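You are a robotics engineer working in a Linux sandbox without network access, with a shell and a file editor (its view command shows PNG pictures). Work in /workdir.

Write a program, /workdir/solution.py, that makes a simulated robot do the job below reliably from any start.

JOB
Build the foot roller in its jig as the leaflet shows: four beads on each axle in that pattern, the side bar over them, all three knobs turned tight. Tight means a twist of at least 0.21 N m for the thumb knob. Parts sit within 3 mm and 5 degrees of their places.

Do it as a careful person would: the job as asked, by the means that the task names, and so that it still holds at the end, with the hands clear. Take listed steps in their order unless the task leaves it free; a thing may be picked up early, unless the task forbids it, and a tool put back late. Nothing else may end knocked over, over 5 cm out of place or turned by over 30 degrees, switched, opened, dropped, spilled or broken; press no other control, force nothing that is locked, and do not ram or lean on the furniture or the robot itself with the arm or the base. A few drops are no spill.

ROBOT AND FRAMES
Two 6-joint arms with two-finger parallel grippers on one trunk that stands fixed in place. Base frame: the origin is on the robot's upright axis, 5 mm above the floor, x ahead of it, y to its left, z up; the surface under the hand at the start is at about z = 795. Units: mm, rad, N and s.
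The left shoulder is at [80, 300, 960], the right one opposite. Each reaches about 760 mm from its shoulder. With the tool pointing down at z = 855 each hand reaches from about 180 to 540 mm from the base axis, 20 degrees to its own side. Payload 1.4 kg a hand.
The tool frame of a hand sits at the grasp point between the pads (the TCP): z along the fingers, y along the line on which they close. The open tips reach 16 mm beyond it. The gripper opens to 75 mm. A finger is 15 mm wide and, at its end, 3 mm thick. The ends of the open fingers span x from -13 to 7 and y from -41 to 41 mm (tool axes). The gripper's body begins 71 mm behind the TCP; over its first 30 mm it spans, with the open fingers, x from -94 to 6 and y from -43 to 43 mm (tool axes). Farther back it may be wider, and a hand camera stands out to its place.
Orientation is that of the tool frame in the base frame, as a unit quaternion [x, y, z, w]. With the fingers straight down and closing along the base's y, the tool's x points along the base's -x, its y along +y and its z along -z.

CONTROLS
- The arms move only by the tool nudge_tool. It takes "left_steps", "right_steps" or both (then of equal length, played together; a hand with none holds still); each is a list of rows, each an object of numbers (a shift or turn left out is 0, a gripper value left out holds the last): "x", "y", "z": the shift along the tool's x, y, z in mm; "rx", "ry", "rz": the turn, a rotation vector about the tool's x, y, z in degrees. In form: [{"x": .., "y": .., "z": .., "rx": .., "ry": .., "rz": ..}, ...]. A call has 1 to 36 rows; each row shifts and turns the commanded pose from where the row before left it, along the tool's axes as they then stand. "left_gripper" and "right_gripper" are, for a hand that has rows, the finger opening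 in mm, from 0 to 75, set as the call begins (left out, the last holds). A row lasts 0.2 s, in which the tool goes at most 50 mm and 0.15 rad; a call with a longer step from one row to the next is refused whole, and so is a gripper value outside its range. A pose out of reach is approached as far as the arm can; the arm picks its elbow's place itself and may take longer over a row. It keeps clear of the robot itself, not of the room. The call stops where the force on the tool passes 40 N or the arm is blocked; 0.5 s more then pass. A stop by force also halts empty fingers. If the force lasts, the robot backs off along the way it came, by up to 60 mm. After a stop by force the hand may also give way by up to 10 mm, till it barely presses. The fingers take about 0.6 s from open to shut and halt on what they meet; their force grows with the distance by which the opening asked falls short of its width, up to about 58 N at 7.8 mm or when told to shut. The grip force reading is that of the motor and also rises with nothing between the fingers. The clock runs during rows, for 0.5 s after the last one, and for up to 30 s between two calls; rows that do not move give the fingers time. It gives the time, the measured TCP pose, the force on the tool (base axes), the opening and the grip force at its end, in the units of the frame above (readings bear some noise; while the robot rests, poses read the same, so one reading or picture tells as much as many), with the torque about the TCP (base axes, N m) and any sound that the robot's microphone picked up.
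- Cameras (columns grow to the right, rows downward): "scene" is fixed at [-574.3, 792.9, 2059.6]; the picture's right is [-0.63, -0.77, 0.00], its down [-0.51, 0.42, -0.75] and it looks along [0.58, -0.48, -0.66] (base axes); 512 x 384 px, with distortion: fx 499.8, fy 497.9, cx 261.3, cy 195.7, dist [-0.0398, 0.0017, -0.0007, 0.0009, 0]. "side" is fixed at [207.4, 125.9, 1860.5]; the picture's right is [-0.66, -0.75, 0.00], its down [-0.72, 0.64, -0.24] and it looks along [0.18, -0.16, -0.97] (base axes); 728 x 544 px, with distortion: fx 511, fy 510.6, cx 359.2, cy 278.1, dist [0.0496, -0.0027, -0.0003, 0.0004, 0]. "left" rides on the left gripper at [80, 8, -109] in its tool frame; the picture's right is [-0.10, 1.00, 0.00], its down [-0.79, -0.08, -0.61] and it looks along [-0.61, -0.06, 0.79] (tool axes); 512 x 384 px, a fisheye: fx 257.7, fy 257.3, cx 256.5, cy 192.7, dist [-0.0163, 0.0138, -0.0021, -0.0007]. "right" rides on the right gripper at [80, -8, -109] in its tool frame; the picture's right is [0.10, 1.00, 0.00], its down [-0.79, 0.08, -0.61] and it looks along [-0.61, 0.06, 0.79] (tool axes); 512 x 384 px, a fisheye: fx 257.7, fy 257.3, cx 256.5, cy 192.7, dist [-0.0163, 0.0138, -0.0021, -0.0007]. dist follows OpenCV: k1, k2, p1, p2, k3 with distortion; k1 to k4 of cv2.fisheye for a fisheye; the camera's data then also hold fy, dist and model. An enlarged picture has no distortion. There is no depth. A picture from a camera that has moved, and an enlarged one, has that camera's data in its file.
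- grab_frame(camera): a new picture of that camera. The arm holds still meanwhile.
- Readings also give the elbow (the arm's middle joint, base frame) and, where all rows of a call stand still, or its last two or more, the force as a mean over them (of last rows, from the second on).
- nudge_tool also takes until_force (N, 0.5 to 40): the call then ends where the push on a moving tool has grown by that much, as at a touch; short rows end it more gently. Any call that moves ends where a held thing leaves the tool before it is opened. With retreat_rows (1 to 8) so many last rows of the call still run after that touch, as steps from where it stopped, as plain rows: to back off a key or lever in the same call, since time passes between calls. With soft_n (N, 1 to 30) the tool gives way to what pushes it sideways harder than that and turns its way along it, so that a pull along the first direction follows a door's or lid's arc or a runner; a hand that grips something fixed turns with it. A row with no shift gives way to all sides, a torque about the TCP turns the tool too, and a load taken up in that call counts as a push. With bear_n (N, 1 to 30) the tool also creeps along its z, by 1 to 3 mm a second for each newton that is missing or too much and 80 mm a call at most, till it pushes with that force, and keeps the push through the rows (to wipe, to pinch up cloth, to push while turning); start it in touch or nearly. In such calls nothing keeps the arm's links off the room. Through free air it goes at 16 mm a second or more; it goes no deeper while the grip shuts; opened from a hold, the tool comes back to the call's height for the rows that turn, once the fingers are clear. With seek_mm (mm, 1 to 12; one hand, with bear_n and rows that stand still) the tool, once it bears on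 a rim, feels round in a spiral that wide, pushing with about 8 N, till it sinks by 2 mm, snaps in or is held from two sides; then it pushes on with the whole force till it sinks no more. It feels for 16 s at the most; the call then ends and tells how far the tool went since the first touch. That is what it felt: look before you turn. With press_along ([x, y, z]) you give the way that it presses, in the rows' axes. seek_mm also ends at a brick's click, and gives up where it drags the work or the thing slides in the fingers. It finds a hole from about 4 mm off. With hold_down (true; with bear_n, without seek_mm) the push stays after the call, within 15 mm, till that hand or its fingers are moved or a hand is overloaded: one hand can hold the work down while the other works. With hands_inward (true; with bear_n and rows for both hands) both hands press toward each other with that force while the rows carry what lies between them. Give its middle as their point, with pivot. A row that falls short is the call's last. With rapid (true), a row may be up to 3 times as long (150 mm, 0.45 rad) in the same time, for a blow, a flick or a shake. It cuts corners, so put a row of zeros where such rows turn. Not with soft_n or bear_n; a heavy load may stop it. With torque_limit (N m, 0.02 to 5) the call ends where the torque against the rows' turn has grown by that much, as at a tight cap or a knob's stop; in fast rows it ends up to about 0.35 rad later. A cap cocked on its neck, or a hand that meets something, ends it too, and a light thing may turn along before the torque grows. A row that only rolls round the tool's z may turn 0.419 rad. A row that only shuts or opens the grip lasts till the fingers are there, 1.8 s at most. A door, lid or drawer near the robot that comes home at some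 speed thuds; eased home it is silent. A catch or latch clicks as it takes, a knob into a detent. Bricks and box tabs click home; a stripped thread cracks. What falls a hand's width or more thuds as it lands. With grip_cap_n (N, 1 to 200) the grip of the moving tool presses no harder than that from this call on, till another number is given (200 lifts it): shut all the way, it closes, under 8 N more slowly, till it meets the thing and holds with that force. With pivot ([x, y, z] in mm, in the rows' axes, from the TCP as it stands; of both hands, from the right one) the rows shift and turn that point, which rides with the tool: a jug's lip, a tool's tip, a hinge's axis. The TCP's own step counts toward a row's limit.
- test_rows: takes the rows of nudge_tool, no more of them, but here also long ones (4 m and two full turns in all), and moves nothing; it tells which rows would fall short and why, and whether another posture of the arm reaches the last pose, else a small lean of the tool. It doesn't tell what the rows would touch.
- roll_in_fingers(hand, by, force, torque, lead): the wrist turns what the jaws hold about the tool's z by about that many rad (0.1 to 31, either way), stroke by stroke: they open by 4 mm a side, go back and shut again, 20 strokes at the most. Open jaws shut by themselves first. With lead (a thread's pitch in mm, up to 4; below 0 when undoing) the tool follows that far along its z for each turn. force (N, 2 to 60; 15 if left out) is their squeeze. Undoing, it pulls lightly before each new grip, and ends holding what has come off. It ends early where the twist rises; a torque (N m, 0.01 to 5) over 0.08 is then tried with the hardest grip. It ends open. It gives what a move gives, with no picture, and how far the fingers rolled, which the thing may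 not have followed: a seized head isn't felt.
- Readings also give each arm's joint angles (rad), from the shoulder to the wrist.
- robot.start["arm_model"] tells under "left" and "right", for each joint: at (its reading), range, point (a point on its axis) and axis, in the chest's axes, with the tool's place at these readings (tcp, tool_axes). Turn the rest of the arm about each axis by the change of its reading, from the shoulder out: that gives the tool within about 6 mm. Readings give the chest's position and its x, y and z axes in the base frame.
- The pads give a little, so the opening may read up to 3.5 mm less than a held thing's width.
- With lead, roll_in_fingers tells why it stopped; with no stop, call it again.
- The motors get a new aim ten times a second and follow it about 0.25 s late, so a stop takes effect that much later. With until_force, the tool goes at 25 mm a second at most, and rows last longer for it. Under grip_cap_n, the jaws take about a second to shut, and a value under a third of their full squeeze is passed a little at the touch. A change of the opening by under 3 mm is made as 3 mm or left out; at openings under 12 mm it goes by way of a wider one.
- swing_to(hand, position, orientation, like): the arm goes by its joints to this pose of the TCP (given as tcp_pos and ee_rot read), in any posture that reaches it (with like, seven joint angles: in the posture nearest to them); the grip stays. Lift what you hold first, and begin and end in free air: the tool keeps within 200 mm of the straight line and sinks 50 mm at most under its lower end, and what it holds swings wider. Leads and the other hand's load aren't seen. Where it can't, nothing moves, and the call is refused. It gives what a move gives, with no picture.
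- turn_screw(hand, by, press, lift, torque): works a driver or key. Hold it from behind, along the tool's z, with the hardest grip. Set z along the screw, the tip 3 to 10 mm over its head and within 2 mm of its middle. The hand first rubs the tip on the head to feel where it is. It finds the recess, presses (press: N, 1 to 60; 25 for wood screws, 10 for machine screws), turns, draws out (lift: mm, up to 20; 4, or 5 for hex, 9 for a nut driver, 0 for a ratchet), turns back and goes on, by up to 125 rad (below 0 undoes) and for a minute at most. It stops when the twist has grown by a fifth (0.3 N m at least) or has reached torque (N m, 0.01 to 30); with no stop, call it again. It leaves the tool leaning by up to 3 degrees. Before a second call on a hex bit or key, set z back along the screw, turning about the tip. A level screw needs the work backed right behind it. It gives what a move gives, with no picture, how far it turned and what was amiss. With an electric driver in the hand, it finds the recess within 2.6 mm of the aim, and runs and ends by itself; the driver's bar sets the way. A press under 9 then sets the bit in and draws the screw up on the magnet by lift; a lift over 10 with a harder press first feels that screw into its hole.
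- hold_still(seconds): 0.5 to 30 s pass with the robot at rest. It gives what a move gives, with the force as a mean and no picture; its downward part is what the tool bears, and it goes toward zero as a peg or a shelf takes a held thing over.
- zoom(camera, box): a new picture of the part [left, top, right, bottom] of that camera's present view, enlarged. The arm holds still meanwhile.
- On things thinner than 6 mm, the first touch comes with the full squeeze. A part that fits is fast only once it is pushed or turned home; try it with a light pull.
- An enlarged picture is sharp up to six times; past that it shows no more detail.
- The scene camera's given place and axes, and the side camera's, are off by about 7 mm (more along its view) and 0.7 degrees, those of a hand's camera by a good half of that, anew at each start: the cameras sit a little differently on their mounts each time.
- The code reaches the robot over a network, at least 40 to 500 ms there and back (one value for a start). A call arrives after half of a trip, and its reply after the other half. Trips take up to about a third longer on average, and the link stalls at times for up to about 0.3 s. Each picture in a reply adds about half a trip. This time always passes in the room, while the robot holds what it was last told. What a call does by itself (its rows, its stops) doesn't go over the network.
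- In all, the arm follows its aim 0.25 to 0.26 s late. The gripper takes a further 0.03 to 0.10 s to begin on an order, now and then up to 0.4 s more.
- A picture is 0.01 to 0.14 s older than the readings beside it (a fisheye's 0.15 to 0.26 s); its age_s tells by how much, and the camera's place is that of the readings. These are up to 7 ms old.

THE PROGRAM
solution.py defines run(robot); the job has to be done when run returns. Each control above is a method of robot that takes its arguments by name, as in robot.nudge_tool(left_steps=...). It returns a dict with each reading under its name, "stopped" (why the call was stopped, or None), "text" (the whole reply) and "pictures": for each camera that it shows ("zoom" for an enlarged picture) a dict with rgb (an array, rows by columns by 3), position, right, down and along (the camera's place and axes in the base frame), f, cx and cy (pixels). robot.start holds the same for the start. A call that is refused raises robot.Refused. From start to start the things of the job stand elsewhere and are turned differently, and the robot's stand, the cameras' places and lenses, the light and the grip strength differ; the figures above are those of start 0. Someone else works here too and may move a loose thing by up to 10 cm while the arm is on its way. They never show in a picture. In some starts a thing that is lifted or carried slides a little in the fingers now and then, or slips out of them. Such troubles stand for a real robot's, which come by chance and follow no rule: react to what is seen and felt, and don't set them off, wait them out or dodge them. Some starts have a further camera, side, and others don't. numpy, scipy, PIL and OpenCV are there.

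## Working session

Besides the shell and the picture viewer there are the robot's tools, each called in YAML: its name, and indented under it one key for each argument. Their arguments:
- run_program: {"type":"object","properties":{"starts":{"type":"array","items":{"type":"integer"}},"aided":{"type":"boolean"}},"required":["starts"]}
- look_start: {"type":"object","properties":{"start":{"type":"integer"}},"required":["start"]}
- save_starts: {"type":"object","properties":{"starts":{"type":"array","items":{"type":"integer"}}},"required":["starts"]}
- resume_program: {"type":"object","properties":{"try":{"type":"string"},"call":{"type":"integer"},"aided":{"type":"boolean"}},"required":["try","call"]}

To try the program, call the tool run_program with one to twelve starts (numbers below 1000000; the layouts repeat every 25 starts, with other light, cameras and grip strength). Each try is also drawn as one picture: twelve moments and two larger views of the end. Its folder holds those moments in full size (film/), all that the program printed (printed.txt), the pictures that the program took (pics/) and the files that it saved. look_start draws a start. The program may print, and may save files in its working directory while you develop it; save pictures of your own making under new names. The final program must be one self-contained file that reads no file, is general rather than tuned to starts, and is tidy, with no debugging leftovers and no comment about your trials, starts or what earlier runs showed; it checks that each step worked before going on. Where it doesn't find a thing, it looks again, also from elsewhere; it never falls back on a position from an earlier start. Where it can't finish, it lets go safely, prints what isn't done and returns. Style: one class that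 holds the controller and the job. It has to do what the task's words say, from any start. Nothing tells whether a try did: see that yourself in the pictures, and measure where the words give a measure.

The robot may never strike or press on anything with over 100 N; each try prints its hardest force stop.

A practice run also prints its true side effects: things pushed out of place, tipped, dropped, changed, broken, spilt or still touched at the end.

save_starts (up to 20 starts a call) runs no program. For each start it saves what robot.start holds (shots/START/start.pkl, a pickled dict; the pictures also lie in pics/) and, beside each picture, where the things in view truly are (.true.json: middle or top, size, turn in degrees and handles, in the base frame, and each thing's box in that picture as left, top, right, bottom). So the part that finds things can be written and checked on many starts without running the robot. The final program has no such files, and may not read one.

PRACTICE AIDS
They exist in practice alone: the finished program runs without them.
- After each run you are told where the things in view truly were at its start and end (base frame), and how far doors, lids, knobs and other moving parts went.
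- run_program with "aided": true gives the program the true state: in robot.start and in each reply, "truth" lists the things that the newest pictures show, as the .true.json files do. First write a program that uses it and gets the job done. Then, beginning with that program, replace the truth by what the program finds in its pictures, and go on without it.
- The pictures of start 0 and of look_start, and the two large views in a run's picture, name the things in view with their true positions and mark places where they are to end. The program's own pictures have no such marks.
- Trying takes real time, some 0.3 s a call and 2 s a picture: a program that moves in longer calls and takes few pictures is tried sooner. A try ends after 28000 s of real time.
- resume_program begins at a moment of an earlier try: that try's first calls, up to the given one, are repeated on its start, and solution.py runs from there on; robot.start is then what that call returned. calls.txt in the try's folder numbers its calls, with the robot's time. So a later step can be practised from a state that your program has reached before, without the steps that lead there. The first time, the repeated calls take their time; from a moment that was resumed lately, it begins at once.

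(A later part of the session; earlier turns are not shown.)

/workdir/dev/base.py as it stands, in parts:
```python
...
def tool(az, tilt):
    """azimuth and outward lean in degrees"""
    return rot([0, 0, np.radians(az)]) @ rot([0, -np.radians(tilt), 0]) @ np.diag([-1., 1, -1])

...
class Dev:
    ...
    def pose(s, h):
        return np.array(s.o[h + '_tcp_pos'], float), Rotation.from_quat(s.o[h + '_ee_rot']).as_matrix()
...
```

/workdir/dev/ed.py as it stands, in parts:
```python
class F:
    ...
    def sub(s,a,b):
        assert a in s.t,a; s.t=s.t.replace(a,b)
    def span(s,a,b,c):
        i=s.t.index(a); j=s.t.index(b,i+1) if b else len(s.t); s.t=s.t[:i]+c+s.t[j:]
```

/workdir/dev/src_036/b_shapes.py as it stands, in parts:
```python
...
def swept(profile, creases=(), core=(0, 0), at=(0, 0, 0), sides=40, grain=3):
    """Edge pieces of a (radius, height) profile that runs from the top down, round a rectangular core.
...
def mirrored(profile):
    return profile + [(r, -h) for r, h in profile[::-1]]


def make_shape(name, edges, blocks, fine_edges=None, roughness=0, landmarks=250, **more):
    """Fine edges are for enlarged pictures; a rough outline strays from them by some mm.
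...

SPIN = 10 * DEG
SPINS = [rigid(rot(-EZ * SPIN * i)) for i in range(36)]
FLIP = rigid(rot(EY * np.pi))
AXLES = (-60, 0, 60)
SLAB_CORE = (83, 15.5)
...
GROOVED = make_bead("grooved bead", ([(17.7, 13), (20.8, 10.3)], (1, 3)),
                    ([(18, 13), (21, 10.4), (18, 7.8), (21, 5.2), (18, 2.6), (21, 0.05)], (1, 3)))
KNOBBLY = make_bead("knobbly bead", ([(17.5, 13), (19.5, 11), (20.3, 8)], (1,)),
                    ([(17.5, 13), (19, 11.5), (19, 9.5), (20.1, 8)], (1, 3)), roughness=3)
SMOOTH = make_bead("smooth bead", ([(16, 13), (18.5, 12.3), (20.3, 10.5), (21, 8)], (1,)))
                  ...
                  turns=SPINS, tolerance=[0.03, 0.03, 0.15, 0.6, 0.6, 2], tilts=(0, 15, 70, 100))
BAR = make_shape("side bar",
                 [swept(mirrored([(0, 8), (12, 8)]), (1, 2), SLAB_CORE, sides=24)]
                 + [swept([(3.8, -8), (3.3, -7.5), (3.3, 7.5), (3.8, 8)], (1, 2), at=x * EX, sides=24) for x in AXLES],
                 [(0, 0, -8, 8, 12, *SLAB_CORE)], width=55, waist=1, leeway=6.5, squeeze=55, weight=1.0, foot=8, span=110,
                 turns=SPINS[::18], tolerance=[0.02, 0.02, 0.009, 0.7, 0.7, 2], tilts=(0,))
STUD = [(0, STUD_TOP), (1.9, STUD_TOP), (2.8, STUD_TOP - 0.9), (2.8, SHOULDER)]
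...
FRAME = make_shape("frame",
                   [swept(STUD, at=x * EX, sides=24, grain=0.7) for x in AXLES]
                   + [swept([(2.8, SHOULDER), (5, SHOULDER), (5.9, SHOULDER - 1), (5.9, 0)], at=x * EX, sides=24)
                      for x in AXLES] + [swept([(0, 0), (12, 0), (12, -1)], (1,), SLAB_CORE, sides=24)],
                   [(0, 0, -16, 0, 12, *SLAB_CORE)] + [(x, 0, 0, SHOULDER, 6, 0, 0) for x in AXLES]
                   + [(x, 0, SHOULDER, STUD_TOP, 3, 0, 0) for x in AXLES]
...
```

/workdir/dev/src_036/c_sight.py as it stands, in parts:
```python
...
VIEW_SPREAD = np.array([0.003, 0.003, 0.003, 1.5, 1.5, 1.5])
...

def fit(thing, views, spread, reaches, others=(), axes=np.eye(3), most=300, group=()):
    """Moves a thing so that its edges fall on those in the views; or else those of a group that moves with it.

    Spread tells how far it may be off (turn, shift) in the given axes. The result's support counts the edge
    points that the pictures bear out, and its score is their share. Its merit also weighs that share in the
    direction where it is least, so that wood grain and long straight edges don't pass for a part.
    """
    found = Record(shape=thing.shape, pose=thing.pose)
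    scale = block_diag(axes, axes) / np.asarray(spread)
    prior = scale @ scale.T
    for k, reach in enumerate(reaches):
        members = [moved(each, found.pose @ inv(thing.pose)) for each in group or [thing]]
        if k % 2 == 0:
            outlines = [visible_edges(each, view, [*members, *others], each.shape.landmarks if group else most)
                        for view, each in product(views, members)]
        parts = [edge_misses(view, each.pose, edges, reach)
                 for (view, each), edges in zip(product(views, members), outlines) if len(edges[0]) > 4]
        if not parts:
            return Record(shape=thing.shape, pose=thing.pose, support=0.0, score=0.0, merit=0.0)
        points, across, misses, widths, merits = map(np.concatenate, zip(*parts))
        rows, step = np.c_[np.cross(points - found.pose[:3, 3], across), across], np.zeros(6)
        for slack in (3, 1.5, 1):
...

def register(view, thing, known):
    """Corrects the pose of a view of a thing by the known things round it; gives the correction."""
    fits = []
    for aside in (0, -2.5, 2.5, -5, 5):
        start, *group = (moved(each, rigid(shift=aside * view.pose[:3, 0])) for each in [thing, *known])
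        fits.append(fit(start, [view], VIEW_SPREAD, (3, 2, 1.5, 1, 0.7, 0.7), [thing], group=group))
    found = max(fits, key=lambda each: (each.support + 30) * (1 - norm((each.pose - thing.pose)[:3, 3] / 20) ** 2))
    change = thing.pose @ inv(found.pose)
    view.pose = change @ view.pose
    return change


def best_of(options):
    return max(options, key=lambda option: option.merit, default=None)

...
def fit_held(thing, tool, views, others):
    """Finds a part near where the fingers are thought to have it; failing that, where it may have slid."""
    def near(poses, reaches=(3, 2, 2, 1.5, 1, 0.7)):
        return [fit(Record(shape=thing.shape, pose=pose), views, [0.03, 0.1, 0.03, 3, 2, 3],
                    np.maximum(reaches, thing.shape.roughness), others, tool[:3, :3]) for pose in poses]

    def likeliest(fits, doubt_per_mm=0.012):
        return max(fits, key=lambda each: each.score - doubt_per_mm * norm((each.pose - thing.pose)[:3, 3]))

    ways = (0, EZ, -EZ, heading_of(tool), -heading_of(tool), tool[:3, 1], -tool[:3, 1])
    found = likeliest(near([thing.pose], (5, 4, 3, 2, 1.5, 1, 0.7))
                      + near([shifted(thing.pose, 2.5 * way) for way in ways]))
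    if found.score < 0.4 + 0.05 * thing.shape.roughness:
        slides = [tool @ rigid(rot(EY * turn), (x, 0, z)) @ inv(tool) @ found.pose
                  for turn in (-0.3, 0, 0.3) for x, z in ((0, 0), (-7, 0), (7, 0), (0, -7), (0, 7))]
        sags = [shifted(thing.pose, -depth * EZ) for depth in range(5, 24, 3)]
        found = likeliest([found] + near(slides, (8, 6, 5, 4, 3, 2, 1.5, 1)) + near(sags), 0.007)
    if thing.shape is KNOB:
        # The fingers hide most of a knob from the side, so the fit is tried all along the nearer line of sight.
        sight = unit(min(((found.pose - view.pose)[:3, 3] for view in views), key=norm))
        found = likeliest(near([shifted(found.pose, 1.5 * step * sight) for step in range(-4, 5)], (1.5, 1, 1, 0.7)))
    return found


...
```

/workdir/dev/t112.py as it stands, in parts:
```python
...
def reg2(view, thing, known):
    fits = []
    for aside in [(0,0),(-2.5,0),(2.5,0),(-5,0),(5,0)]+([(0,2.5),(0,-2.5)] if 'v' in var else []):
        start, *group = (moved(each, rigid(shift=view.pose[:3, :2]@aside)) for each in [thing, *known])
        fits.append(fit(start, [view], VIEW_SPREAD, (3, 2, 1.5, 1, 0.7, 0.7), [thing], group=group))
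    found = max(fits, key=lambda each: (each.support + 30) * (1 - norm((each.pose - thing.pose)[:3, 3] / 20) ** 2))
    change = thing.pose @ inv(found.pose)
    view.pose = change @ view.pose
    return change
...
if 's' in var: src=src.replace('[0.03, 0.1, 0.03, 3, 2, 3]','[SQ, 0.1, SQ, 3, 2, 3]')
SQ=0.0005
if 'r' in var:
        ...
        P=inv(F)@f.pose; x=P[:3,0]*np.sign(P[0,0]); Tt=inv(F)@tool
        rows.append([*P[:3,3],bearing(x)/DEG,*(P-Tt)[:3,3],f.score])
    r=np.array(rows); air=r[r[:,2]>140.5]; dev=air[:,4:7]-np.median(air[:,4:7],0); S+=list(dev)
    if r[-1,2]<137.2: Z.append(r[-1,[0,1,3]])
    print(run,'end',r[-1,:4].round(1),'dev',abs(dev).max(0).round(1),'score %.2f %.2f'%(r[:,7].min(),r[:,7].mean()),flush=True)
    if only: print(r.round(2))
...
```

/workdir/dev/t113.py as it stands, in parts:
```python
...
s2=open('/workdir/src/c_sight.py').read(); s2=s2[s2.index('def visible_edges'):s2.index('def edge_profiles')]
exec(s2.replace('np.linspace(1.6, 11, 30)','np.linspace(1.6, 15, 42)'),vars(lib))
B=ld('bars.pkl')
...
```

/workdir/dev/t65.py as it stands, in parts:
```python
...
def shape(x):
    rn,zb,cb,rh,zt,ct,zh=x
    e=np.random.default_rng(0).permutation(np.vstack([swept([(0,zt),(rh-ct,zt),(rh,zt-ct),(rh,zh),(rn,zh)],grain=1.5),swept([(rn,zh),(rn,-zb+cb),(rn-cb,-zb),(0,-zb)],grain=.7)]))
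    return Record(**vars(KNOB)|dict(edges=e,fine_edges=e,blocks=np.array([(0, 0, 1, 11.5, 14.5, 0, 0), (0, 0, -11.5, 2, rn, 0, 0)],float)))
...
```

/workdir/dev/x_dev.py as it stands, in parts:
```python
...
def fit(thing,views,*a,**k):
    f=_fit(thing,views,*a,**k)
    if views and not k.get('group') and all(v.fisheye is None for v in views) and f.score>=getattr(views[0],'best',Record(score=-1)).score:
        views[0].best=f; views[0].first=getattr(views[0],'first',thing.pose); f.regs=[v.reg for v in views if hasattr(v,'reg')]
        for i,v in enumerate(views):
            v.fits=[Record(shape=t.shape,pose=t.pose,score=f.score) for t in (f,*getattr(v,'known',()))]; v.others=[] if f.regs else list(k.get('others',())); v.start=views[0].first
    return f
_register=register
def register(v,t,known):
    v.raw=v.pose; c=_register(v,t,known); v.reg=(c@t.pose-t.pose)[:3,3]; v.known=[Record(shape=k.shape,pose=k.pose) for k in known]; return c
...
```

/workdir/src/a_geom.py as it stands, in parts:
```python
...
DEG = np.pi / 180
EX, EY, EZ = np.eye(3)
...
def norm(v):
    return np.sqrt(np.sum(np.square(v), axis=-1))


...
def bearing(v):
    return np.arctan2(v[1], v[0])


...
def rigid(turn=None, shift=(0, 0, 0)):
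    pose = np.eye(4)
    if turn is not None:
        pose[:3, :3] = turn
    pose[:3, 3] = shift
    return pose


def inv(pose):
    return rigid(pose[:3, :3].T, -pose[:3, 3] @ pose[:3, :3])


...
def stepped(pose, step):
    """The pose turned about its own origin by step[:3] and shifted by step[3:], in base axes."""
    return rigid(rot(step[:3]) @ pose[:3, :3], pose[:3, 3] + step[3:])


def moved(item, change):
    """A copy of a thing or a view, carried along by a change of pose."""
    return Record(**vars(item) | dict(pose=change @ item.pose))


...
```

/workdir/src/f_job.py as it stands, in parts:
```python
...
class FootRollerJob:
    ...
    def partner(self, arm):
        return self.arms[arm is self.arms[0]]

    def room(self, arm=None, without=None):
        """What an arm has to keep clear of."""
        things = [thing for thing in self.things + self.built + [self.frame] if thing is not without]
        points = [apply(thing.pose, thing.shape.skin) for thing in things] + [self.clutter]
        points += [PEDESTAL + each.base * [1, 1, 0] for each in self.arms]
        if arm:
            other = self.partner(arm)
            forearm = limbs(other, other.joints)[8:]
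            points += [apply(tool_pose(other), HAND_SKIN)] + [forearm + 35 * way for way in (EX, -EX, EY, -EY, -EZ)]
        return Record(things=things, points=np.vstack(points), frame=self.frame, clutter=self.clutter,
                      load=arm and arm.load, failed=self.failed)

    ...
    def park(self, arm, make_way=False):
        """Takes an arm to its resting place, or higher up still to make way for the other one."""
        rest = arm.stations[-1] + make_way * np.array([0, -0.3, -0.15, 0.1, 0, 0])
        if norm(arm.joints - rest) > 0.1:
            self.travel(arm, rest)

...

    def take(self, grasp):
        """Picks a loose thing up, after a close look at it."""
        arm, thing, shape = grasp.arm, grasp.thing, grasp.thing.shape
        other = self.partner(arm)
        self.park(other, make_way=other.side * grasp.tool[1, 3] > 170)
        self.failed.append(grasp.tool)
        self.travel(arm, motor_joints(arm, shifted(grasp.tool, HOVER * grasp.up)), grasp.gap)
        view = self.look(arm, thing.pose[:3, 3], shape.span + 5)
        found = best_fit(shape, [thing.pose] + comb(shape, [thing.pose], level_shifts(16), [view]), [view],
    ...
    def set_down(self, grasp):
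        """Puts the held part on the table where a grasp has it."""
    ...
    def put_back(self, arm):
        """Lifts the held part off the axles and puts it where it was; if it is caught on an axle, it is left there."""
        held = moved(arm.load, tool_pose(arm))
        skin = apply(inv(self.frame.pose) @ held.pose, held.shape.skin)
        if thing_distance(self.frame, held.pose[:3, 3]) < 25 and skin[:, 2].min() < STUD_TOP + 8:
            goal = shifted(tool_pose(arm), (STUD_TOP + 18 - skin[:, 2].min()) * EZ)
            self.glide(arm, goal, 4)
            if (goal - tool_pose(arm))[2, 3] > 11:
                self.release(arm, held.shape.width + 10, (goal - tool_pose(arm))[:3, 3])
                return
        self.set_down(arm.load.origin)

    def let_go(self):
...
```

```bash
cd /workdir/dev; export OMP_NUM_THREADS=1; python - <<'E'
s=open('t112.py').read()
s=s.replace("SQ=0.0005","""SQ=0.0005; C=30
if 'd' in var:
    C=200
    for x in (GROOVED,KNOBBLY,SMOOTH,FRAME): x.landmarks*=4""",1).replace("each.support + 30","each.support + C")
open('t112.py','w').write(s)
E
(time python t112.py sfvrd 037_start110 037_start103 > /tmp/a.txt) 2>&1 | grep real & python t112.py sfvrd 037_start119 036_start118 031_start58 > /tmp/b.txt; wait; paste /tmp/a.txt /tmp/b.txt | cut -c1-200
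```

```text
real	3m16.417s
037_start103 end [  0.1   0.4 121.7  -0.3] dev [0.1 0.1 0. ] score 0.43 0.47	031_start58 end [  0.2   0.3 123.5  -0.4] dev [0.7 1.6 3. ] score 0.35 0.46
[[  0.01  -0.23 146.33   0.19  -1.58  -0.04  -6.87   0.49]	[[ -2.63  -1.51 145.99  -0.42  -3.61   0.11  -7.11   0.47]
 [ -0.12   0.28 139.6   -0.17  -1.44   0.21  -7.4    0.49]	 [  0.8   -1.6  142.85   0.09  -2.83  -1.32  -6.86   0.36]
 [  0.12   0.58 144.27  -0.94  -1.73  -0.28  -6.92   0.48]	 [  1.29  -1.94 142.66  -0.22  -2.81  -1.76  -6.52   0.35]
 [  0.11   1.05 140.49  -0.42  -1.7    0.06  -7.22   0.48]	 [ -0.74   1.27 143.89  -0.86  -3.52   0.32  -3.51   0.43]
 [  1.4   -2.61 137.42   1.22  -1.88  -0.03  -5.62   0.43]	 [ -0.33  -2.89 138.91   0.38  -3.49  -0.95  -5.52   0.49]
 [  0.07   0.37 121.66  -0.27  -2.01   0.52  -6.6    0.45]]	 [ -1.73  -2.92 138.35  -0.04  -4.27  -0.87  -6.14   0.5 ]
037_start110 end [ -1.   -4.2 154.7   2.2] dev [1.  0.6 0.5] score 0.40 0.43	 [  0.4    1.03 146.79  -0.49  -3.89  -0.16  -6.31   0.53]
[[ -0.02  -3.31 155.01  -0.41  -3.68  -1.3   -4.77   0.41]	 [ -0.63  -0.15 142.48  -0.45  -4.05  -0.12  -6.39   0.52]
 [  0.36  -1.27 140.33   0.29  -3.11  -1.5   -5.75   0.45]	 [ -0.49   0.08 142.48  -0.38  -3.41  -0.64  -6.61   0.51]
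 [  0.24   1.26 143.8   -1.08  -3.35  -1.18  -5.58   0.45]	 [  0.21   0.35 123.54  -0.41  -2.36  -0.32  -9.15   0.41]]
 [  0.48   1.73 144.68  -1.87  -3.44  -1.22  -5.06   0.41]	036_start118 end [  0.4   0.1 120.1  -0.1] dev [0.6 0.5 0.7] score 0.43 0.46
 [  0.62  -3.16 137.71  -0.24  -2.52  -1.63  -4.06   0.43]	[[  2.47  -2.48 145.41   0.11  -2.72  -0.44  -6.46   0.46]
 [ -0.42  -5.48 137.68   1.22  -4.27  -2.    -4.64   0.44]	 [ -0.1   -0.43 141.53   0.3   -2.58  -0.27  -7.13   0.46]
 [  0.2   -3.47 146.41   1.58  -3.18  -1.87  -4.98   0.45]	 [  0.63   1.98 143.51  -2.09  -3.21   0.1   -6.45   0.46]
 [  0.23  -3.46 146.4    1.58  -3.16  -1.86  -4.99   0.43]	 [  0.69  -1.3  143.11  -0.37  -2.52  -0.87  -6.44   0.47]
 [  0.14  -1.2  143.04   0.69  -2.73  -1.8   -5.35   0.44]	 [ -0.83  -0.66 135.37  -1.02  -2.66  -0.37  -5.75   0.43]
 [  0.69  -1.87 139.43   0.89  -2.57  -1.96  -5.45   0.45]	 [  0.45   0.1  120.14  -0.1   -2.84  -1.06  -6.79   0.46]]
 [  0.06  -2.89 140.38   1.59  -2.24  -1.32  -5.02   0.41]	037_start119 end [  0.1  -0.4 128.    0.3] dev [0.7 1.1 0.9] score 0.40 0.48
 [ -0.89  -6.37 137.67   1.35  -2.54  -1.72  -3.96   0.44]	[[ -0.1    0.53 144.7   -0.07   3.59  -0.19  -6.24   0.45]
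 [ -0.82  -4.87 137.79   0.55  -3.95  -1.79  -4.62   0.4 ]	 [  0.16  -0.2  140.51  -0.27   3.18  -0.9   -6.25   0.48]
 [ -0.7   -3.32 147.39   1.06  -3.74  -1.64  -5.17   0.43]	 [ -0.36  -2.02 140.58  -0.04   3.46  -0.81  -6.08   0.51]
 [ -0.65  -3.26 147.38   1.06  -3.69  -1.58  -5.17   0.43]	 [  0.45  -0.49 140.98  -0.42   3.47  -0.55  -6.01   0.5 ]
 [ -0.9   -2.11 142.26   0.91  -2.74  -1.89  -4.86   0.45]	 [  0.57  -4.68 137.41  -0.11   3.18  -1.11  -5.4    0.52]
 [ -1.62  -1.89 139.89   0.64  -2.68  -1.89  -5.42   0.42]	 [  0.54  -2.22 137.2    0.22   2.74  -0.66  -5.39   0.53]
 [ -2.46  -1.68 140.62   0.95  -3.9   -1.29  -5.08   0.42]	 [  0.9   -1.13 143.16  -0.04   3.62  -0.86  -6.62   0.41]
 [ -4.93 -10.93 137.48  -0.14  -1.91  -1.93  -3.99   0.45]	 [  0.07  -0.94 142.79  -0.04   2.79  -0.66  -6.99   0.51]
 [ -2.67  -5.05 137.67   0.9   -3.69  -1.9   -4.41   0.41]	 [  0.63  -1.28 141.76  -0.13   3.6   -0.43  -5.92   0.5 ]
 [ -2.36  -4.93 148.1    1.9   -3.88  -2.06  -5.04   0.48]	 [  0.26   0.95 142.1   -0.11   3.69   0.2   -6.67   0.4 ]
 [ -2.14  -4.39 148.07   1.9   -3.66  -1.52  -5.07   0.45]	 [  1.12  -2.19 141.78  -0.11   4.15  -1.58  -7.23   0.4 ]
 [  1.6   -0.22 141.81   0.34  -3.31  -1.04  -5.45   0.41]	 [  2.61  -5.81 137.34   0.21   3.21  -0.78  -5.24   0.52]
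 [ -0.46  -4.72 138.16   0.25  -3.16  -1.81  -4.1    0.4 ]	 [  1.25  -4.53 137.44   0.53   2.6   -1.85  -5.59   0.53]
 [ -0.29  -4.77 137.69   1.81  -3.93  -1.94  -4.24   0.43]	 [  0.67  -1.45 142.73   0.06   2.98  -0.48  -6.55   0.44]
 [  0.22  -3.48 147.75   1.08  -3.08  -1.73  -4.88   0.44]	 [  1.56  -1.38 142.9    0.06   3.87  -0.41  -6.38   0.44]
 [  0.4   -3.3  147.84   1.08  -2.9   -1.55  -4.79   0.44]	 [  1.29  -0.03 143.03  -0.41   3.07   0.24  -5.74   0.55]
 [  0.09  -1.38 139.22   0.19  -2.7   -1.92  -5.33   0.42]	 [  0.95  -1.16 136.65  -0.34   2.53  -0.42  -5.25   0.49]
 [  1.11  -0.32 150.47   1.28  -2.34  -1.76  -4.82   0.41]	 [  0.12  -0.43 128.02   0.26   3.04  -1.35  -5.72   0.44]]
 [  0.08  -0.55 140.37   0.32  -2.58  -2.01  -5.27   0.42]	sfvrd air rms [0.39 0.58 0.73] max [0.73 1.6  3.01] end rms [0.29 0.32 0.29] max [0.45 0.43 0.41]
 [ -1.84  -4.85 137.7    0.34  -3.03  -1.65  -4.08   0.43]	
 [ -2.    -5.78 137.89   0.81  -3.95  -1.87  -4.31   0.42]	
 [ -0.97  -4.2  154.73   2.19  -3.59  -1.94  -4.58   0.43]]	
sfvrd air rms [0.41 0.28 0.24] max [1.02 0.61 0.54] end rms [0.07 0.37 0.27] max [0.07 0.37 0.27]	
```

```bash
cd /workdir/dev; export OMP_NUM_THREADS=1; python - <<'E'
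s=open('t112.py').read()
s=s.replace("*(P-Tt)[:3,3],f.score])","*(P-Tt)[:3,3],f.score,(bearing(x)+np.arctan(Tt[0,1]/Tt[1,1]))/DEG])").replace("r[:,7].mean()),flush","r[:,7].mean()),r[:8,8].round(1),flush")
open('t112.py','w').write(s)
E
nohup python t112.py fvrd > /tmp/fvrd.txt 2>&1 &
nohup python t112.py sfvrd > /tmp/sfvrd.txt 2>&1 &
sed -n 92,108p ../runs/037_start119/log.txt | cut -c1-330; sed -n 126,138p ../runs/037_start133/log.txt | cut -c1-230;  sed -n 128,142p ../runs/037_start101/log.txt | cut -c1-330; sed -n 198,216p ../runs/037_start101/log.txt | cut -c1-230
```

```text
[255 572]   sink 15.8 [-1.4, 2.2, -0.7]
[257 572]   fit@256 see_load 0.70 [-0.3 -0.0 -0.0 | 0.2 0.2 0.1] [ 60.5   0.  133.6] [ 0.7  1.8 -1.3  0.  -0.   0.5]
[260 575]   fit@259 see_load 0.71 [1.2 0.2 0.0 | -0.7 -0.5 0.7] [ 60.3  -1.7 128.2] [ 1.7  0.6 -0.4  0.1 -0.1  0.5]
[262 580]   settle True 2 [1.2 1.1 0.4 | -0.6 0.3 -0.0]
[263 583]   sink 13.7 [-1.9, 1.1, -0.1]
[265 583]   fit@264 see_load 0.68 [-0.8 -0.0 0.0 | 0.0 0.1 -1.2] [ 60.2   0.1 108. ] [ 0.4  1.4 -1.8  0.1 -0.1  0.3]
[270 594]   fit@269 height_of 0.33 [-0.2 0.7 0.0 | -0.5 0.4 -0.1] [60.3  0.6 38.9] [ 1.1  0.2 -0.9 -0.5 -0.   0.4]
[270 594] CK STEP 6 grooved bead t=1091
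[270 594] take right g(398,-497,13 t0) lean 15 head -29 merit 11.5
[277 621]   settle True 1 [0.2 0.7 0.2 | -1.2 1.1 -0.8]
[280 628]   fit@275 take 0.65 [-0.1 -0.1 0.0 | -0.1 -1.7 -0.2]
[280 628] PRINT Looking again, as the fingers missed the grooved bead.
[383 849] parts B(362,-153,25 t0)/0.70 T(331,-294,19 t0)/0.60 T(290,-146,20 t0)/0.59 g(253,-284,22 t0)/0.58 T(297,-80,20 t0)/0.55 k(299,-418,22 t0)/0.54 k(507,6,21 t0)/0.50 s(295,-530,13 t0)/0.49 g(475,152,16 t18)/0.46 g(399,-581,12 t0)/0.32
[383 849] take right g(253,-284,22 t0) lean 15 head 43 merit 11.4
[389 890]   settle True 2 [0.1 0.2 -0.1 | -1.0 0.0 -0.1]
[392 895]   fit@392 see_load 0.68 [0.3 -0.9 -0.0 | 0.2 1.2 -0.6]
[392 895]   fit@386 take 0.63 [-0.1 -0.1 0.0 | 0.1 -0.0 0.2]
[333 651]   fit@332 see_load 0.73 [0.2 -0.1 0.0 | -0.0 -0.1 -0.8] [-59.5  -1.1 123.9] [ 1.1 -0.6 -1.  -0.7 -1.2  0.6]
[334 653]   settle True 1 [-0.2 0.6 1.2 | 0.2 -0.3 0.2]
[335 656]   sink 15.1 [-3.4, 2.8, -0.9]
[337 656]   fit@336 see_load 0.69 [-0.2 -0.2 0.0 | 0.0 0.2 0.7] [-59.6  -0.2 108.7] [ 0.8 -0.5 -0.5  0.5 -0.3  0.1]
[342 665]   fit@341 height_of 0.30 [-0.2 1.2 -0.0 | -0.3 0.1 0.3] [-59.9   0.3  65.3] [ 1.6  0.2 -0.8  1.  -0.2 -0. ]
[342 665] CK STEP 8 knobbly bead t=1254
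[342 665] take left k(224,-243,17 t18) lean 45 head -144 merit 4.9
[348 686] TEXT left hand out of reach, approached as far as the arm can: row 7 (row 7: the arm would meet the robot's body; short by 6.0 mm and 0.0 rad)
[351 690]   settle True 2 [-0.5 0.4 -0.0 | 0.7 -1.4 0.3]
[354 694]   fit@354 see_load 0.76 [0.6 0.1 0.2 | 1.7 -1.0 1.0]
[354 694]   fit@347 take 0.70 [0.2 0.4 0.1 | -3.2 -1.9 0.4]
[354 694]  gap 40.0 load [-0.72  0.01 -0.69  2.16 -0.69  5.71]
[358 709]  way lean 46 head -39 2 eye [ 248. -157.  177.]
[340 737]   sink 14.5 [-0.5, -0.7, 0.6]
[342 737]   fit@341 see_load 0.71 [-0.1 0.4 -0.0 | -0.5 0.3 0.1] [-60.1   0.2 106.5] [-0.5  0.6 -0.8 -0.3 -0.6  0.5]
[347 748]   fit@346 height_of 0.36 [-0.3 0.5 0.0 | -0.5 0.2 0.5] [-59.8   0.5  65.5] [-0.8  0.8 -0.7  3.4 -0.6 -0.9]
[347 748] CK STEP 8 knobbly bead t=1383
[347 748] take left k(472,117,22 t0) lean 30 head -78 merit 10.7
[354 773]   settle True 1 [0.1 0.2 -0.2 | 0.5 -0.9 -0.5]
[356 778] STOP stopped in row 7 (left hand): the held thing left the tool; the commanded pose is now the measured one
[356 778] TEXT stopped in row 7 (left hand): the held thing left the tool; the commanded pose is now the measured one
[357 779]   fit@352 take 0.58 [0.0 -0.1 0.0 | 2.1 -0.6 0.1]
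[357 779] PRINT Looking again, as the knobbly bead left the fingers.
[461 1002] parts T(276,-114,20 t0)/0.62 B(368,-23,25 t0)/0.61 s(497,-274,21 t0)/0.60 k(472,119,22 t0)/0.59 T(303,136,21 t0)/0.54 T(255,52,14 t67)/0.53 g(409,287,19 t23)/0.49 g(552,193,18 t20)/0.45
[461 1002] take left k(472,119,22 t0) lean 30 head -75 merit 11.0
[466 1043]   settle True 1 [-0.3 0.2 -0.4 | 1.0 0.0 0.5]
[469 1048]   fit@469 see_load 0.79 [0.3 0.5 0.0 | 1.4 -1.0 -0.6]
[469 1048]   fit@464 take 0.59 [0.4 -0.4 -0.0 | 1.8 -0.8 -0.1]
[590 1310]   settle True 1 [-0.6 0.6 1.4 | 0.8 0.1 0.8]
[591 1313]   sink 12.1 [-1.8, 0.3, 0.8]
[593 1313]   fit@592 see_load 0.50 [0.2 0.1 0.0 | -0.4 0.2 0.2] [ 60.7  -0.3 111.7] [ 0.2  0.3 -0.2  0.3 -1.4 -1.5]
[598 1323]   fit@597 height_of 0.44 [0.3 0.2 0.0 | 0.1 0.6 0.4] [60.6 -0.1 91.4] [ 0.2  0.8 -0.3 -0.1 -1.7 -1.1]
[598 1323] CK STEP 12 side bar t=2219
[598 1323] take left B(368,-23,25 t0) lean 45 head -89 merit 11.0
[605 1347]   settle True 1 [0.1 0.3 0.1 | 0.4 0.1 -0.2]
[607 1351] STOP stopped in row 8 (left hand): the held thing left the tool; the commanded pose is now the measured one
[607 1351] TEXT stopped in row 8 (left hand): the held thing left the tool; the commanded pose is now the measured one
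[608 1352]   fit@603 take 0.85 [-0.2 -0.1 -0.1 | 1.5 -2.1 -0.6]
[608 1352] PRINT Looking again, as the side bar left the fingers.
[712 1577] parts T(276,-114,20 t0)/0.59 B(368,-22,25 t0)/0.54 T(302,136,21 t0)/0.54 T(254,51,13 t67)/0.53
[712 1577] take left B(368,-22,25 t0) lean 45 head -89 merit 11.0
[720 1624]   settle True 2 [-0.5 0.4 -0.3 | 0.0 -1.0 -0.1]
[723 1629]   fit@723 see_load 0.51 [-0.2 0.2 0.2 | 0.6 -0.4 0.3]
[723 1629]   fit@717 take 0.84 [-0.3 -0.1 -0.4 | 1.8 -2.2 0.1]
[723 1629]  gap 54.6 load [0.4 -0.4 179.4 | 6.4 0.7 -0.3]
[727 1642]  way lean 45 head -90 2 eye [214. -89. 243.]
[730 1643]   fit@729 see_load 0.46 [0.3 0.2 -0.3 | -1.0 0.6 -1.0] [  0.9   1.2 144.9] [-0.6  0.4 -0.7  1.  -0.9 -0.9]
```

```bash
cd /workdir/dev; cp -r ../src src_037; cat ed.py; sleep 540; wc -l /tmp/fvrd.txt /tmp/sfvrd.txt
```

```text
class F:
    def __init__(s,n):
        import glob; s.p=glob.glob('/workdir/src/%s_*.py'%n)[0] if len(n)==1 else '/workdir/dev/'+n; s.t=open(s.p).read()
    def __enter__(s): return s
    def __exit__(s,e,*a):
        if not e: open(s.p,'w').write(s.t)
    def sub(s,a,b):
        assert a in s.t,a; s.t=s.t.replace(a,b)
    def span(s,a,b,c):
        i=s.t.index(a); j=s.t.index(b,i+1) if b else len(s.t); s.t=s.t[:i]+c+s.t[j:]
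  23 /tmp/fvrd.txt
  23 /tmp/sfvrd.txt
  46 total
```

```bash
sleep 570; wc -l /tmp/fvrd.txt /tmp/sfvrd.txt
```

```text
  40 /tmp/fvrd.txt
  40 /tmp/sfvrd.txt
  80 total
```

```bash
sleep 400; paste <(cut -c1-130 /tmp/fvrd.txt | sed 's/_start/s/; s/  */ /g') <(sed 's/  */ /g; s/score.*//' /tmp/sfvrd.txt | cut -d' ' -f2-)
```

```text
031s50 end [ -1. -0.5 123.8 0.1] dev [0. 0.1 0.1] score 0.42 0.44 [-0.2 -0.1 -0.1]	end [ -1. -0.5 123.8 0.1] dev [0. 0.1 0.1] 
031s51 end [ 0.1 -0.2 125.3 -0. ] dev [0. 0. 0.1] score 0.49 0.53 [-0. 0. 0.]	end [ 0.1 -0.1 125.4 -0.1] dev [0. 0. 0.1] 
031s52 end [ 0.3 0.6 123.1 -0.4] dev [0.1 0.1 0.1] score 0.47 0.53 [ 0. 0.2 0.1 -0.4]	end [ 0.3 0.1 123.1 0. ] dev [0.1 0.2 0.2] 
031s53 end [ -0.8 -0.3 123.8 0.1] dev [0.1 0. 0.2] score 0.52 0.53 [-0.2 0.2 -0.2]	end [ -0.8 -0.5 123.7 0.2] dev [0.1 0.2 0.1] 
031s54 end [ 0.6 -1. 128.6 0. ] dev [0. 0. 0.] score 0.47 0.51 [-0.5 -0.7 -0.5 -0.7]	end [ 0.6 -0.2 128.8 0.7] dev [0. 0. 0.] 
031s55 end [ -1.3 -0.2 137.2 0.4] dev [0.3 0. 0.5] score 0.59 0.61 [0.3 0.4 0.1]	end [ -1.3 -0.5 137.1 0.2] dev [0.3 0.1 0.5] 
031s56 end [ 0.4 -0.6 126.8 0.5] dev [0.1 0.2 0.1] score 0.45 0.47 [-0.8 -0.7 -0.3]	end [ 0.4 -0.1 127.1 0.9] dev [0.2 0.3 0.1] 
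031s58 end [ 0.3 0.1 123.9 -0.1] dev [0.9 1.9 0.6] score 0.37 0.47 [-0.1 -0.4 -0.2 -2.6 0.4 0.3 0.3 0.2]	end [ 0.2 0.3 123.5 -0.4] dev [0.7 1.6 3. ] 
031s62 end [ -0.3 -1.3 121.5 -1.5] dev [0.2 1. 1.8] score 0.53 0.56 [-2.2 -1.5 -1. -1.2 -1.5]	end [ -0.2 0.6 122.3 -0. ] dev [0.5 0.2 2.8] 
031s66 end [ -0.6 0.3 125.2 1.1] dev [0.7 0.7 0.4] score 0.41 0.48 [-0.8 0.1 0.3 -0. 0.1 0.1 -0.1 0.7]	end [ -0.6 -0.4 125.2 0.6] dev [0.6 0.7 0.4] 
031s69 end [ 0.7 0.5 132.3 0.4] dev [0.3 0.9 0.1] score 0.46 0.51 [-0.1 0.1 0.5]	end [ 0.8 -0.3 134. -0.1] dev [0.3 0.8 0.1] 
032s76 end [ -0.4 0.3 121.1 -0.1] dev [0.1 0. 0. ] score 0.44 0.50 [-0. -0.1 -0.2]	end [ -0.3 0.2 121.1 0. ] dev [0. 0. 0.1] 
032s77 end [ -0.4 -0.2 128.4 0.4] dev [0.1 0.6 0.2] score 0.48 0.51 [0.1 0.4 0. ]	end [ -0.3 -0. 128.4 0.4] dev [0.1 0.4 0. ] 
032s78 end [ -0.7 0.9 132.1 -0.9] dev [0. 0.1 0.4] score 0.47 0.47 [-0.2 -0.1 -1.1]	end [ -0.7 -0.4 131.6 0.2] dev [0. 0. 0.4] 
032s79 end [ 0.4 -0.2 129.2 -0.2] dev [0. 0. 0.] score 0.48 0.50 [ 0. -0.1 0.1]	end [ 0.4 -0.2 129.2 -0.2] dev [0. 0.1 0. ] 
032s80 end [ -0.9 -0.6 134.5 0.2] dev [2.2 0.4 0.4] score 0.45 0.57 [-0.4 0.2 -0.7 -0.2 -0.2]	end [ -0.9 -0.5 134.5 0.2] dev [2.2 0.9 0.3] 
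032s83 end [ -0.7 -0.7 123.9 0.5] dev [0.4 0.2 0.5] score 0.42 0.44 [-0.7 -0.3 -0.1 -0.1 -0.1]	end [ -0.4 -0.8 124.5 0.6] dev [0.4 0.1 0.6] 
032s87 end [ 0. -1.4 134. -0.1] dev [0.6 0.7 1.3] score 0.52 0.56 [-0.6 -0.6 -1.2 -1.5 -1. ]	end [ 0. -0.1 134.5 0.9] dev [0.7 0.2 1.1] 
032s90 end [ -0.5 -0.9 127. 0.6] dev [0. 0. 0.] score 0.53 0.53 [-0.1 -0.1 0.2]	end [ -0.4 -0.6 127.1 0.4] dev [0. 0. 0.] 
032s91 end [ -0.3 -0.4 128.3 0.4] dev [0.1 0.1 0. ] score 0.45 0.47 [0.8 1.1 0.8]	end [ -0.3 -1.3 128.2 -0.3] dev [0. 0.1 0. ] 
032s94 end [ -0.3 -0. 126.9 0.1] dev [0.2 0. 0. ] score 0.55 0.57 [-0. 0. -0.1]	end [ -0.3 0.1 127.2 0.2] dev [0.2 0. 0. ] 
032s95 end [ 0.5 -0.6 128.7 0.4] dev [0.3 0.3 0.3] score 0.38 0.46 [ 0.4 -0.2 -0.1 0. 0.4]	end [ 0.5 -1. 128.6 0. ] dev [0.4 0.4 0.3] 
032s98 end [ 1. -0.7 135.6 0.4] dev [0.1 0.1 0.1] score 0.57 0.58 [-0.4 -0. 0.7]	end [ 1.1 -0.2 135.7 0.1] dev [0.1 0. 0.1] 
036s100 end [ 0. 0.1 125.8 -0.4] dev [0.4 0.6 0.5] score 0.41 0.43 [-0.1 -0. 0.1 0.1 -0.4]	end [ -0.3 -0.4 125.2 -0.1] dev [0.4 0.4 0.6] 
036s107 end [ -0.1 -0.5 124.8 0.5] dev [0.3 0.3 0.4] score 0.47 0.50 [-0.1 -0.2 -0.6 0.3 -0.2 -0. ]	end [ -0.1 -0.4 124.8 0.6] dev [0.3 0.9 0.2] 
036s108 end [ 0.4 0.1 128.3 -0.7] dev [0. 0. 0.] score 0.43 0.53 [0.4 0.1 0.4 0.3 0.2]	end [ 0.4 0.3 128.4 -0.9] dev [0.5 0.1 0.6] 
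036s111 end [ -0.6 0.3 129.7 -0.1] dev [0.1 0.5 0.9] score 0.41 0.47 [ 0.8 0.3 -0.2 -0.1 0.2]	end [ -0.6 0. 129.7 -0.3] dev [0.3 0.6 1. ] 
036s113 end [ 0.6 -0.3 125.5 0.4] dev [0.7 0.3 0.3] score 0.37 0.41 [0.6 0.5 0.6 0.4 0.4]	end [ 0.6 0.2 125.4 0. ] dev [0.8 0.5 0.4] 
036s114 end [ 0.4 -0.1 126. 0.2] dev [0.4 1.8 0.4] score 0.39 0.46 [0.4 0.4 0.4 0.4 0.5 0.5 0.6 0.6]	end [ -1.1 0.8 123.9 -0.1] dev [0.4 0.3 0.3] 
036s117 end [ 0.2 0. 127.7 -0.3] dev [0.1 0. 0.1] score 0.43 0.50 [-0.6 -0.6 -0.6]	end [ 0.3 0.7 128. 0.3] dev [0.1 0. 0. ] 
036s118 end [ 0.5 0.2 120.2 -0.1] dev [0.6 0.7 0.7] score 0.44 0.46 [-0.2 0.1 0.2 0.1 -0. -0.1]	end [ 0.4 0.1 120.1 -0.1] dev [0.6 0.5 0.7] 
036s120 end [ -1. -0.8 125.5 0.6] dev [0.2 0.2 0.6] score 0.49 0.55 [-0.7 -1. -1.1 -0.9 -0.4]	end [ -1. -0.3 125.5 1.1] dev [0.3 0.3 0.5] 
036s122 end [ -0.8 1. 124.6 0.7] dev [0.3 1.1 0.5] score 0.48 0.50 [-0.7 -0.5 -0.3 -0.5 -0.6 0.1]	end [ -0.8 1. 124.7 0.7] dev [0.4 0.7 0.4] 
036s124 end [ 0. -0.3 124.4 1.1] dev [0.3 0.6 0.4] score 0.40 0.47 [0.3 0.5 0.3 0.4 1.1]	end [ -0.3 0. 124.6 -0. ] dev [0.4 0.7 0.5] 
036s148 end [ 0.5 -0.7 134.1 0.1] dev [0.3 0.1 0.2] score 0.52 0.54 [-0.7 -0.4 -0.2]	end [ 0.4 -1.2 134. 0.4] dev [0.3 0.2 0.3] 
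037s101 end [ -0.4 0.1 130.3 0.1] dev [0.1 0. 0. ] score 0.40 0.41 [0.3 0.5 0.3]	end [ -0.2 0.4 130.6 -0.3] dev [0. 0.1 0.1] 
037s102 end [ -0.4 -0.8 131.9 0. ] dev [0.2 0. 0.2] score 0.48 0.49 [0.1 0.3 0.3]	end [ -0.4 -0.4 131.9 -0.3] dev [0.2 0.2 0.2] 
037s103 end [ 0.1 -0.2 121.7 0.1] dev [0.1 0.2 0. ] score 0.45 0.48 [0.2 0.2 0.2 0.2 0.1 0.4]	end [ 0.1 0.4 121.7 -0.3] dev [0.1 0.1 0. ] 
037s105 end [ -0.4 0. 131. -0.3] dev [0.6 0.2 0.7] score 0.59 0.64 [ 0.1 -0.2 0.1 -0.1 -0.1]	end [ -0.5 0.2 131. -0.1] dev [0.6 0.4 0.5] 
037s109 end [ -0.5 -0.5 127. 0.2] dev [0.1 0.1 0. ] score 0.53 0.55 [0.1 0. 0.1]	end [ -0.5 -0.7 127.1 0.1] dev [0.2 0.1 0.3] 
037s110 end [ -0.9 -3.6 154.9 1.7] dev [1. 1.2 0.6] score 0.41 0.44 [-0.4 0.1 -0.2 -0.2 -1.2 -1.4 -0.7 -0.8]	end [ -1. -4.2 154.7 2.2] dev [1. 0.6 0.5] 
037s112 end [ -0.8 0. 124.6 -0.1] dev [0.5 0.3 0.3] score 0.64 0.66 [ 0.1 -0. -0.3 -0.3 -0.1 -0.5]	end [ -0.8 0.7 124.8 0.4] dev [0.6 0.1 0.4] 
037s115 end [ -0.3 -0.1 126.6 0. ] dev [0. 0.1 0.1] score 0.42 0.42 [0.1 0.2 0.1]	end [ -0.3 0.1 126.6 -0.1] dev [0. 0. 0.1] 
037s116 end [ 0.1 0.2 125.7 1. ] dev [0.7 0.5 0.1] score 0.47 0.51 [ 0.1 -0.2 -0.2 -0.2 0.2]	end [ 0.2 -0. 125.6 0.8] dev [0.8 0.3 0.1] 
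037s119 end [ 0.1 -0.1 126.9 0.7] dev [0.4 1.1 1.3] score 0.43 0.49 [0.2 0.2 0.1 0.1 0. 0. 0.3 0.2]	end [ 0.1 -0.4 128. 0.3] dev [0.7 1.1 0.9] 
037s131 end [ -0.1 -0.5 127.9 0.2] dev [0.1 0.1 0.1] score 0.51 0.55 [-0.3 -0.3 -0.3]	end [ -0.1 -0.3 128.1 0.6] dev [0.1 0.1 0.1] 
037s133 end [ 1.6 -0.1 123.6 0.1] dev [0. 0.4 0.1] score 0.40 0.45 [-0.8 -0.2 -0.5]	end [ 1.6 -0.7 123.5 0.5] dev [0. 0. 0.] 
fvrd air rms [0.36 0.45 0.39] max [2.17 1.92 1.82] end rms [0.57 0.55 0.5 ] max [1.6 1.37 1.5 ]	air rms [0.38 0.34 0.48] max [2.22 1.6 3.01] end rms [0.61 0.51 0.43] max [1.64 1.34 1.08]
```

```bash
cd /workdir/dev; export OMP_NUM_THREADS=1; sed -i 's/^SQ=0.0005;/SQ=float(os.environ.get("SQ",0.0005));/' t112.py; for q in 0.001 0.002; do (SQ=$q python t112.py sfvrd 037_start110 036_start120 032_start91 031_start62 031_start58 036_start114| grep "end" > /tmp/q$q.txt) & done; wait; cat /tmp/q0.001.txt /tmp/q0.002.txt
```

```text
031_start58 end [  0.2   0.3 123.7  -0.4] dev [0.8 1.5 3. ] score 0.35 0.46 [-0.  -0.  -0.   0.1  0.   0.   0.   0. ]
031_start62 end [ -0.2   0.6 122.3  -0. ] dev [0.5 0.2 2.8] score 0.50 0.52 [ 0. -0.  0. -0. -0.]
032_start91 end [ -0.3  -1.3 128.1  -0.3] dev [0.  0.1 0.1] score 0.45 0.47 [0.  0.  0.1]
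036_start114 end [ -0.1   0.4 125.4  -0.2] dev [0.6 0.3 0.5] score 0.32 0.43 [-0.  0.  0.  0.  0.  0.  0.  0.]
036_start120 end [ -1.   -0.3 125.6   1.1] dev [0.2 0.1 0.5] score 0.46 0.48 [-0.  0. -0. -0.  0.]
037_start110 end [ -1.   -4.2 154.7   2.2] dev [1.  0.6 0.5] score 0.40 0.43 [ 0. -0.  0.  0. -0. -0. -0.  0.]
sfvrd air rms [0.39 0.4  0.74] max [1.04 1.55 2.97] end rms [0.49 0.72 0.53] max [1.01 1.34 1.08]
031_start58 end [  0.2   0.2 123.6  -0.3] dev [1.1 1.7 0.8] score 0.36 0.46 [-0.1 -0.1 -0.1  0.2  0.2  0.   0.1  0.1]
031_start62 end [ -0.2   0.6 122.3  -0. ] dev [0.5 0.2 2.8] score 0.50 0.52 [ 0. -0.  0. -0. -0.]
032_start91 end [ -0.3  -1.3 128.2  -0.3] dev [0.  0.  0.1] score 0.45 0.47 [0.  0.1 0.1]
036_start114 end [ -0.    0.4 125.4  -0.1] dev [0.4 0.2 0.3] score 0.33 0.43 [0.  0.1 0.1 0.1 0.  0.  0.1 0.1]
036_start120 end [ -1.   -0.3 125.5   1.1] dev [0.3 0.1 0.5] score 0.46 0.48 [-0.1 -0.  -0.  -0.  -0. ]
037_start110 end [ -1.   -4.2 154.7   2.2] dev [1.  0.6 0.5] score 0.40 0.43 [ 0. -0.  0. -0. -0.  0. -0. -0.]
sfvrd air rms [0.44 0.46 0.58] max [1.06 1.74 2.8 ] end rms [0.49 0.68 0.51] max [1.01 1.27 1.06]
```

```bash
cd /workdir/dev; export OMP_NUM_THREADS=1; for q in 0.007 0.012; do (SQ=$q python t112.py sfvrd 037_start110 036_start120 032_start91 031_start62 031_start58 036_start114| grep "end" > /tmp/q$q.txt) & done; wait; cat /tmp/q0.007.txt /tmp/q0.012.txt
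```

```text
031_start58 end [  0.2   0.  123.5  -0.1] dev [1.  2.2 0.8] score 0.38 0.47 [-0.1 -0.3 -0.3  0.4  0.4  0.3  0.3  0.2]
031_start62 end [ -0.2   0.4 122.2  -0.2] dev [0.3 0.3 2.7] score 0.45 0.52 [-0.3 -0.1 -0.1 -0.2 -0.2]
032_start91 end [ -0.3  -1.1 128.1  -0.1] dev [0.1 0.1 0.1] score 0.46 0.48 [0.2 0.2 0.2]
036_start114 end [  0.    0.  125.3   0.2] dev [0.4 0.1 0.2] score 0.35 0.45 [0.4 0.4 0.4 0.2 0.5 0.4 0.5 0.5]
036_start120 end [ -1.   -0.6 125.5   0.9] dev [0.3 0.1 0.6] score 0.47 0.50 [-0.6 -0.4 -0.2 -0.6 -0.2]
037_start110 end [ -1.   -4.1 154.8   2.1] dev [1.  0.5 0.5] score 0.41 0.44 [-0.1  0.1 -0.  -0.1 -0.3 -0.1 -0.2 -0. ]
sfvrd air rms [0.4  0.51 0.56] max [1.04 2.17 2.66] end rms [0.5  0.58 0.42] max [1.02 1.1  0.87]
031_start58 end [  0.4   0.1 126.8  -0. ] dev [1.3 1.9 1. ] score 0.38 0.51 [-0.1 -0.7  0.4  0.4  0.4  0.3  0.3  0.2]
031_start62 end [ -0.2  -0.1 122.   -0.6] dev [0.4 1.1 2.5] score 0.51 0.54 [-1.  -0.4 -0.2 -0.5 -0.6]
032_start91 end [ -0.4  -0.8 128.4   0.1] dev [0.1 0.1 0. ] score 0.45 0.47 [0.5 0.6 0.5]
036_start114 end [  0.3   0.1 125.8   0.1] dev [0.4 1.5 0.3] score 0.39 0.46 [0.4 0.4 0.4 0.3 0.5 0.5 0.5 0.6]
036_start120 end [ -1.   -0.6 125.5   0.8] dev [0.3 0.4 1. ] score 0.48 0.53 [-0.8 -0.8 -1.  -0.8 -0.2]
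037_start110 end [ -1.   -3.6 154.9   1.8] dev [1.  0.6 0.6] score 0.40 0.44 [-0.2  0.   0.  -0.1 -0.8 -0.2 -0.4 -0.4]
sfvrd air rms [0.48 0.53 0.57] max [1.29 1.88 2.47] end rms [0.55 0.43 0.46] max [1.02 0.75 0.84]
```

```bash
cd /workdir/dev; export OMP_NUM_THREADS=1; python - <<'E'
from ed import F
with F('b') as f:
    f.sub('''                 [swept(mirrored([(0, 8), (12, 8)]), (1, 2), SLAB_CORE, sides=24)]
                 + [swept([(3.8, -8), (3.3, -7.5), (3.3, 7.5), (3.8, 8)], (1, 2), at=x * EX, sides=24) for x in AXLES],
                 [(0, 0, -8, 8, 12, *SLAB_CORE)], width=55, waist=1, leeway=6.5, squeeze=55, weight=1.0, foot=8, span=110,
'''.join(['BAR = make_shape("side bar",\n','']),'''BAR = make_shape("side bar", bar_edges(3), [(0, 0, -8, 8, 12, *SLAB_CORE)], bar_edges(0.7),
                 width=55, waist=1, leeway=6.5, squeeze=55, weight=1.0, foot=8, span=110,
''')
    f.sub('''SPIN = 10 * DEG
''','''def bar_edges(grain):
    holes = [swept(mirrored([(3.8, -8), (3.3, -7.5)]), (1, 2), at=x * EX, sides=24) for x in AXLES]
    return [swept(mirrored([(0, 8), (12, 8)]), (1, 2), SLAB_CORE, sides=24, grain=grain)] + holes


SPIN = 10 * DEG
''')
with F('c') as f:
    f.sub('np.linspace(1.6, 11, 30)','np.linspace(1.6, 15, 42)')
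    f.sub('axes=np.eye(3), most=300, group=()):','axes=np.eye(3), most=300, group=(), detail=1):')
    f.sub('[*members, *others], each.shape.landmarks if group else most)','[*members, *others], detail * each.shape.landmarks if group else most)')
    f.span('def register','    change = thing.pose @ inv(found.pose)','''def register(view, thing, known):
    """Corrects the pose of a view of a thing by the known things round it; gives the correction.

    The bar hides most of them, so what is left is searched more closely, and trusted less.
    """
    shifts, detail, doubt = [(0, 0), (-2.5, 0), (2.5, 0), (-5, 0), (5, 0)], 1, 30
    if thing.shape is BAR:
        shifts, detail, doubt = shifts + [(0, -2.5), (0, 2.5)], 4, 200
    fits = []
    for shift in shifts:
        start, *group = (moved(each, rigid(shift=view.pose[:3, :2] @ shift)) for each in [thing, *known])
        fits.append(fit(start, [view], VIEW_SPREAD, (3, 2, 1.5, 1, 0.7, 0.7), [thing], group=group, detail=detail))
    found = max(fits, key=lambda each: (each.support + doubt) * (1 - norm((each.pose - thing.pose)[:3, 3] / 20) ** 2))
''')
    f.sub('''where it may have slid."""
    def near(poses, reaches=(3, 2, 2, 1.5, 1, 0.7)):
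        return [fit(Record(shape=thing.shape, pose=pose), views, [0.03, 0.1, 0.03, 3, 2, 3],
''','''where it may have slid.

    The pads lie flat on the bar's sides, which keeps it square to them.
    """
    play = 0.03
    if thing.shape is BAR:
        side = thing.pose[:3, 1] * np.sign(thing.pose[:3, 1] @ tool[:3, 1])
        thing, play = Record(shape=BAR, pose=stepped(thing.pose, np.r_[np.cross(side, tool[:3, 1]), 0, 0, 0])), 0.008

    def near(poses, reaches=(3, 2, 2, 1.5, 1, 0.7)):
        return [fit(Record(shape=thing.shape, pose=pose), views, [play, 0.1, play, 3, 2, 3],
''')
with F('f') as f:
    f.sub('''    def take(self, grasp):''','''    def clear_way(self, grasp):
        """Gets the other arm out of the way of a grasp."""
        other = self.partner(grasp.arm)
        self.park(other, make_way=other.side * grasp.tool[1, 3] > 170)

    def take(self, grasp):''')
    f.sub('''        other = self.partner(arm)
        self.park(other, make_way=other.side * grasp.tool[1, 3] > 170)
        self.failed''','''        self.clear_way(grasp)
        self.failed''')
    f.sub('''        self.set_down(arm.load.origin)
''','''        self.clear_way(arm.load.origin)
        self.set_down(arm.load.origin)
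''')
E
grep -n "most=" ../src/*.py | head; cat mk.sh
```

```text
../src/c_sight.py:92:def fit(thing, views, spread, reaches, others=(), axes=np.eye(3), most=300, group=(), detail=1):
../src/d_find.py:188:                     [0.1] * 3 + [6] * 3, most=150) for place in slab_places(views, holes, 4)]
#!/bin/bash
cd /workdir; if [ -z "$1" ]; then cat src/*.py > solution.py; else cat src/*.py dev/x_dev.py dev/x_$1.py > solution.py; fi; python3 -c "import solution"
```

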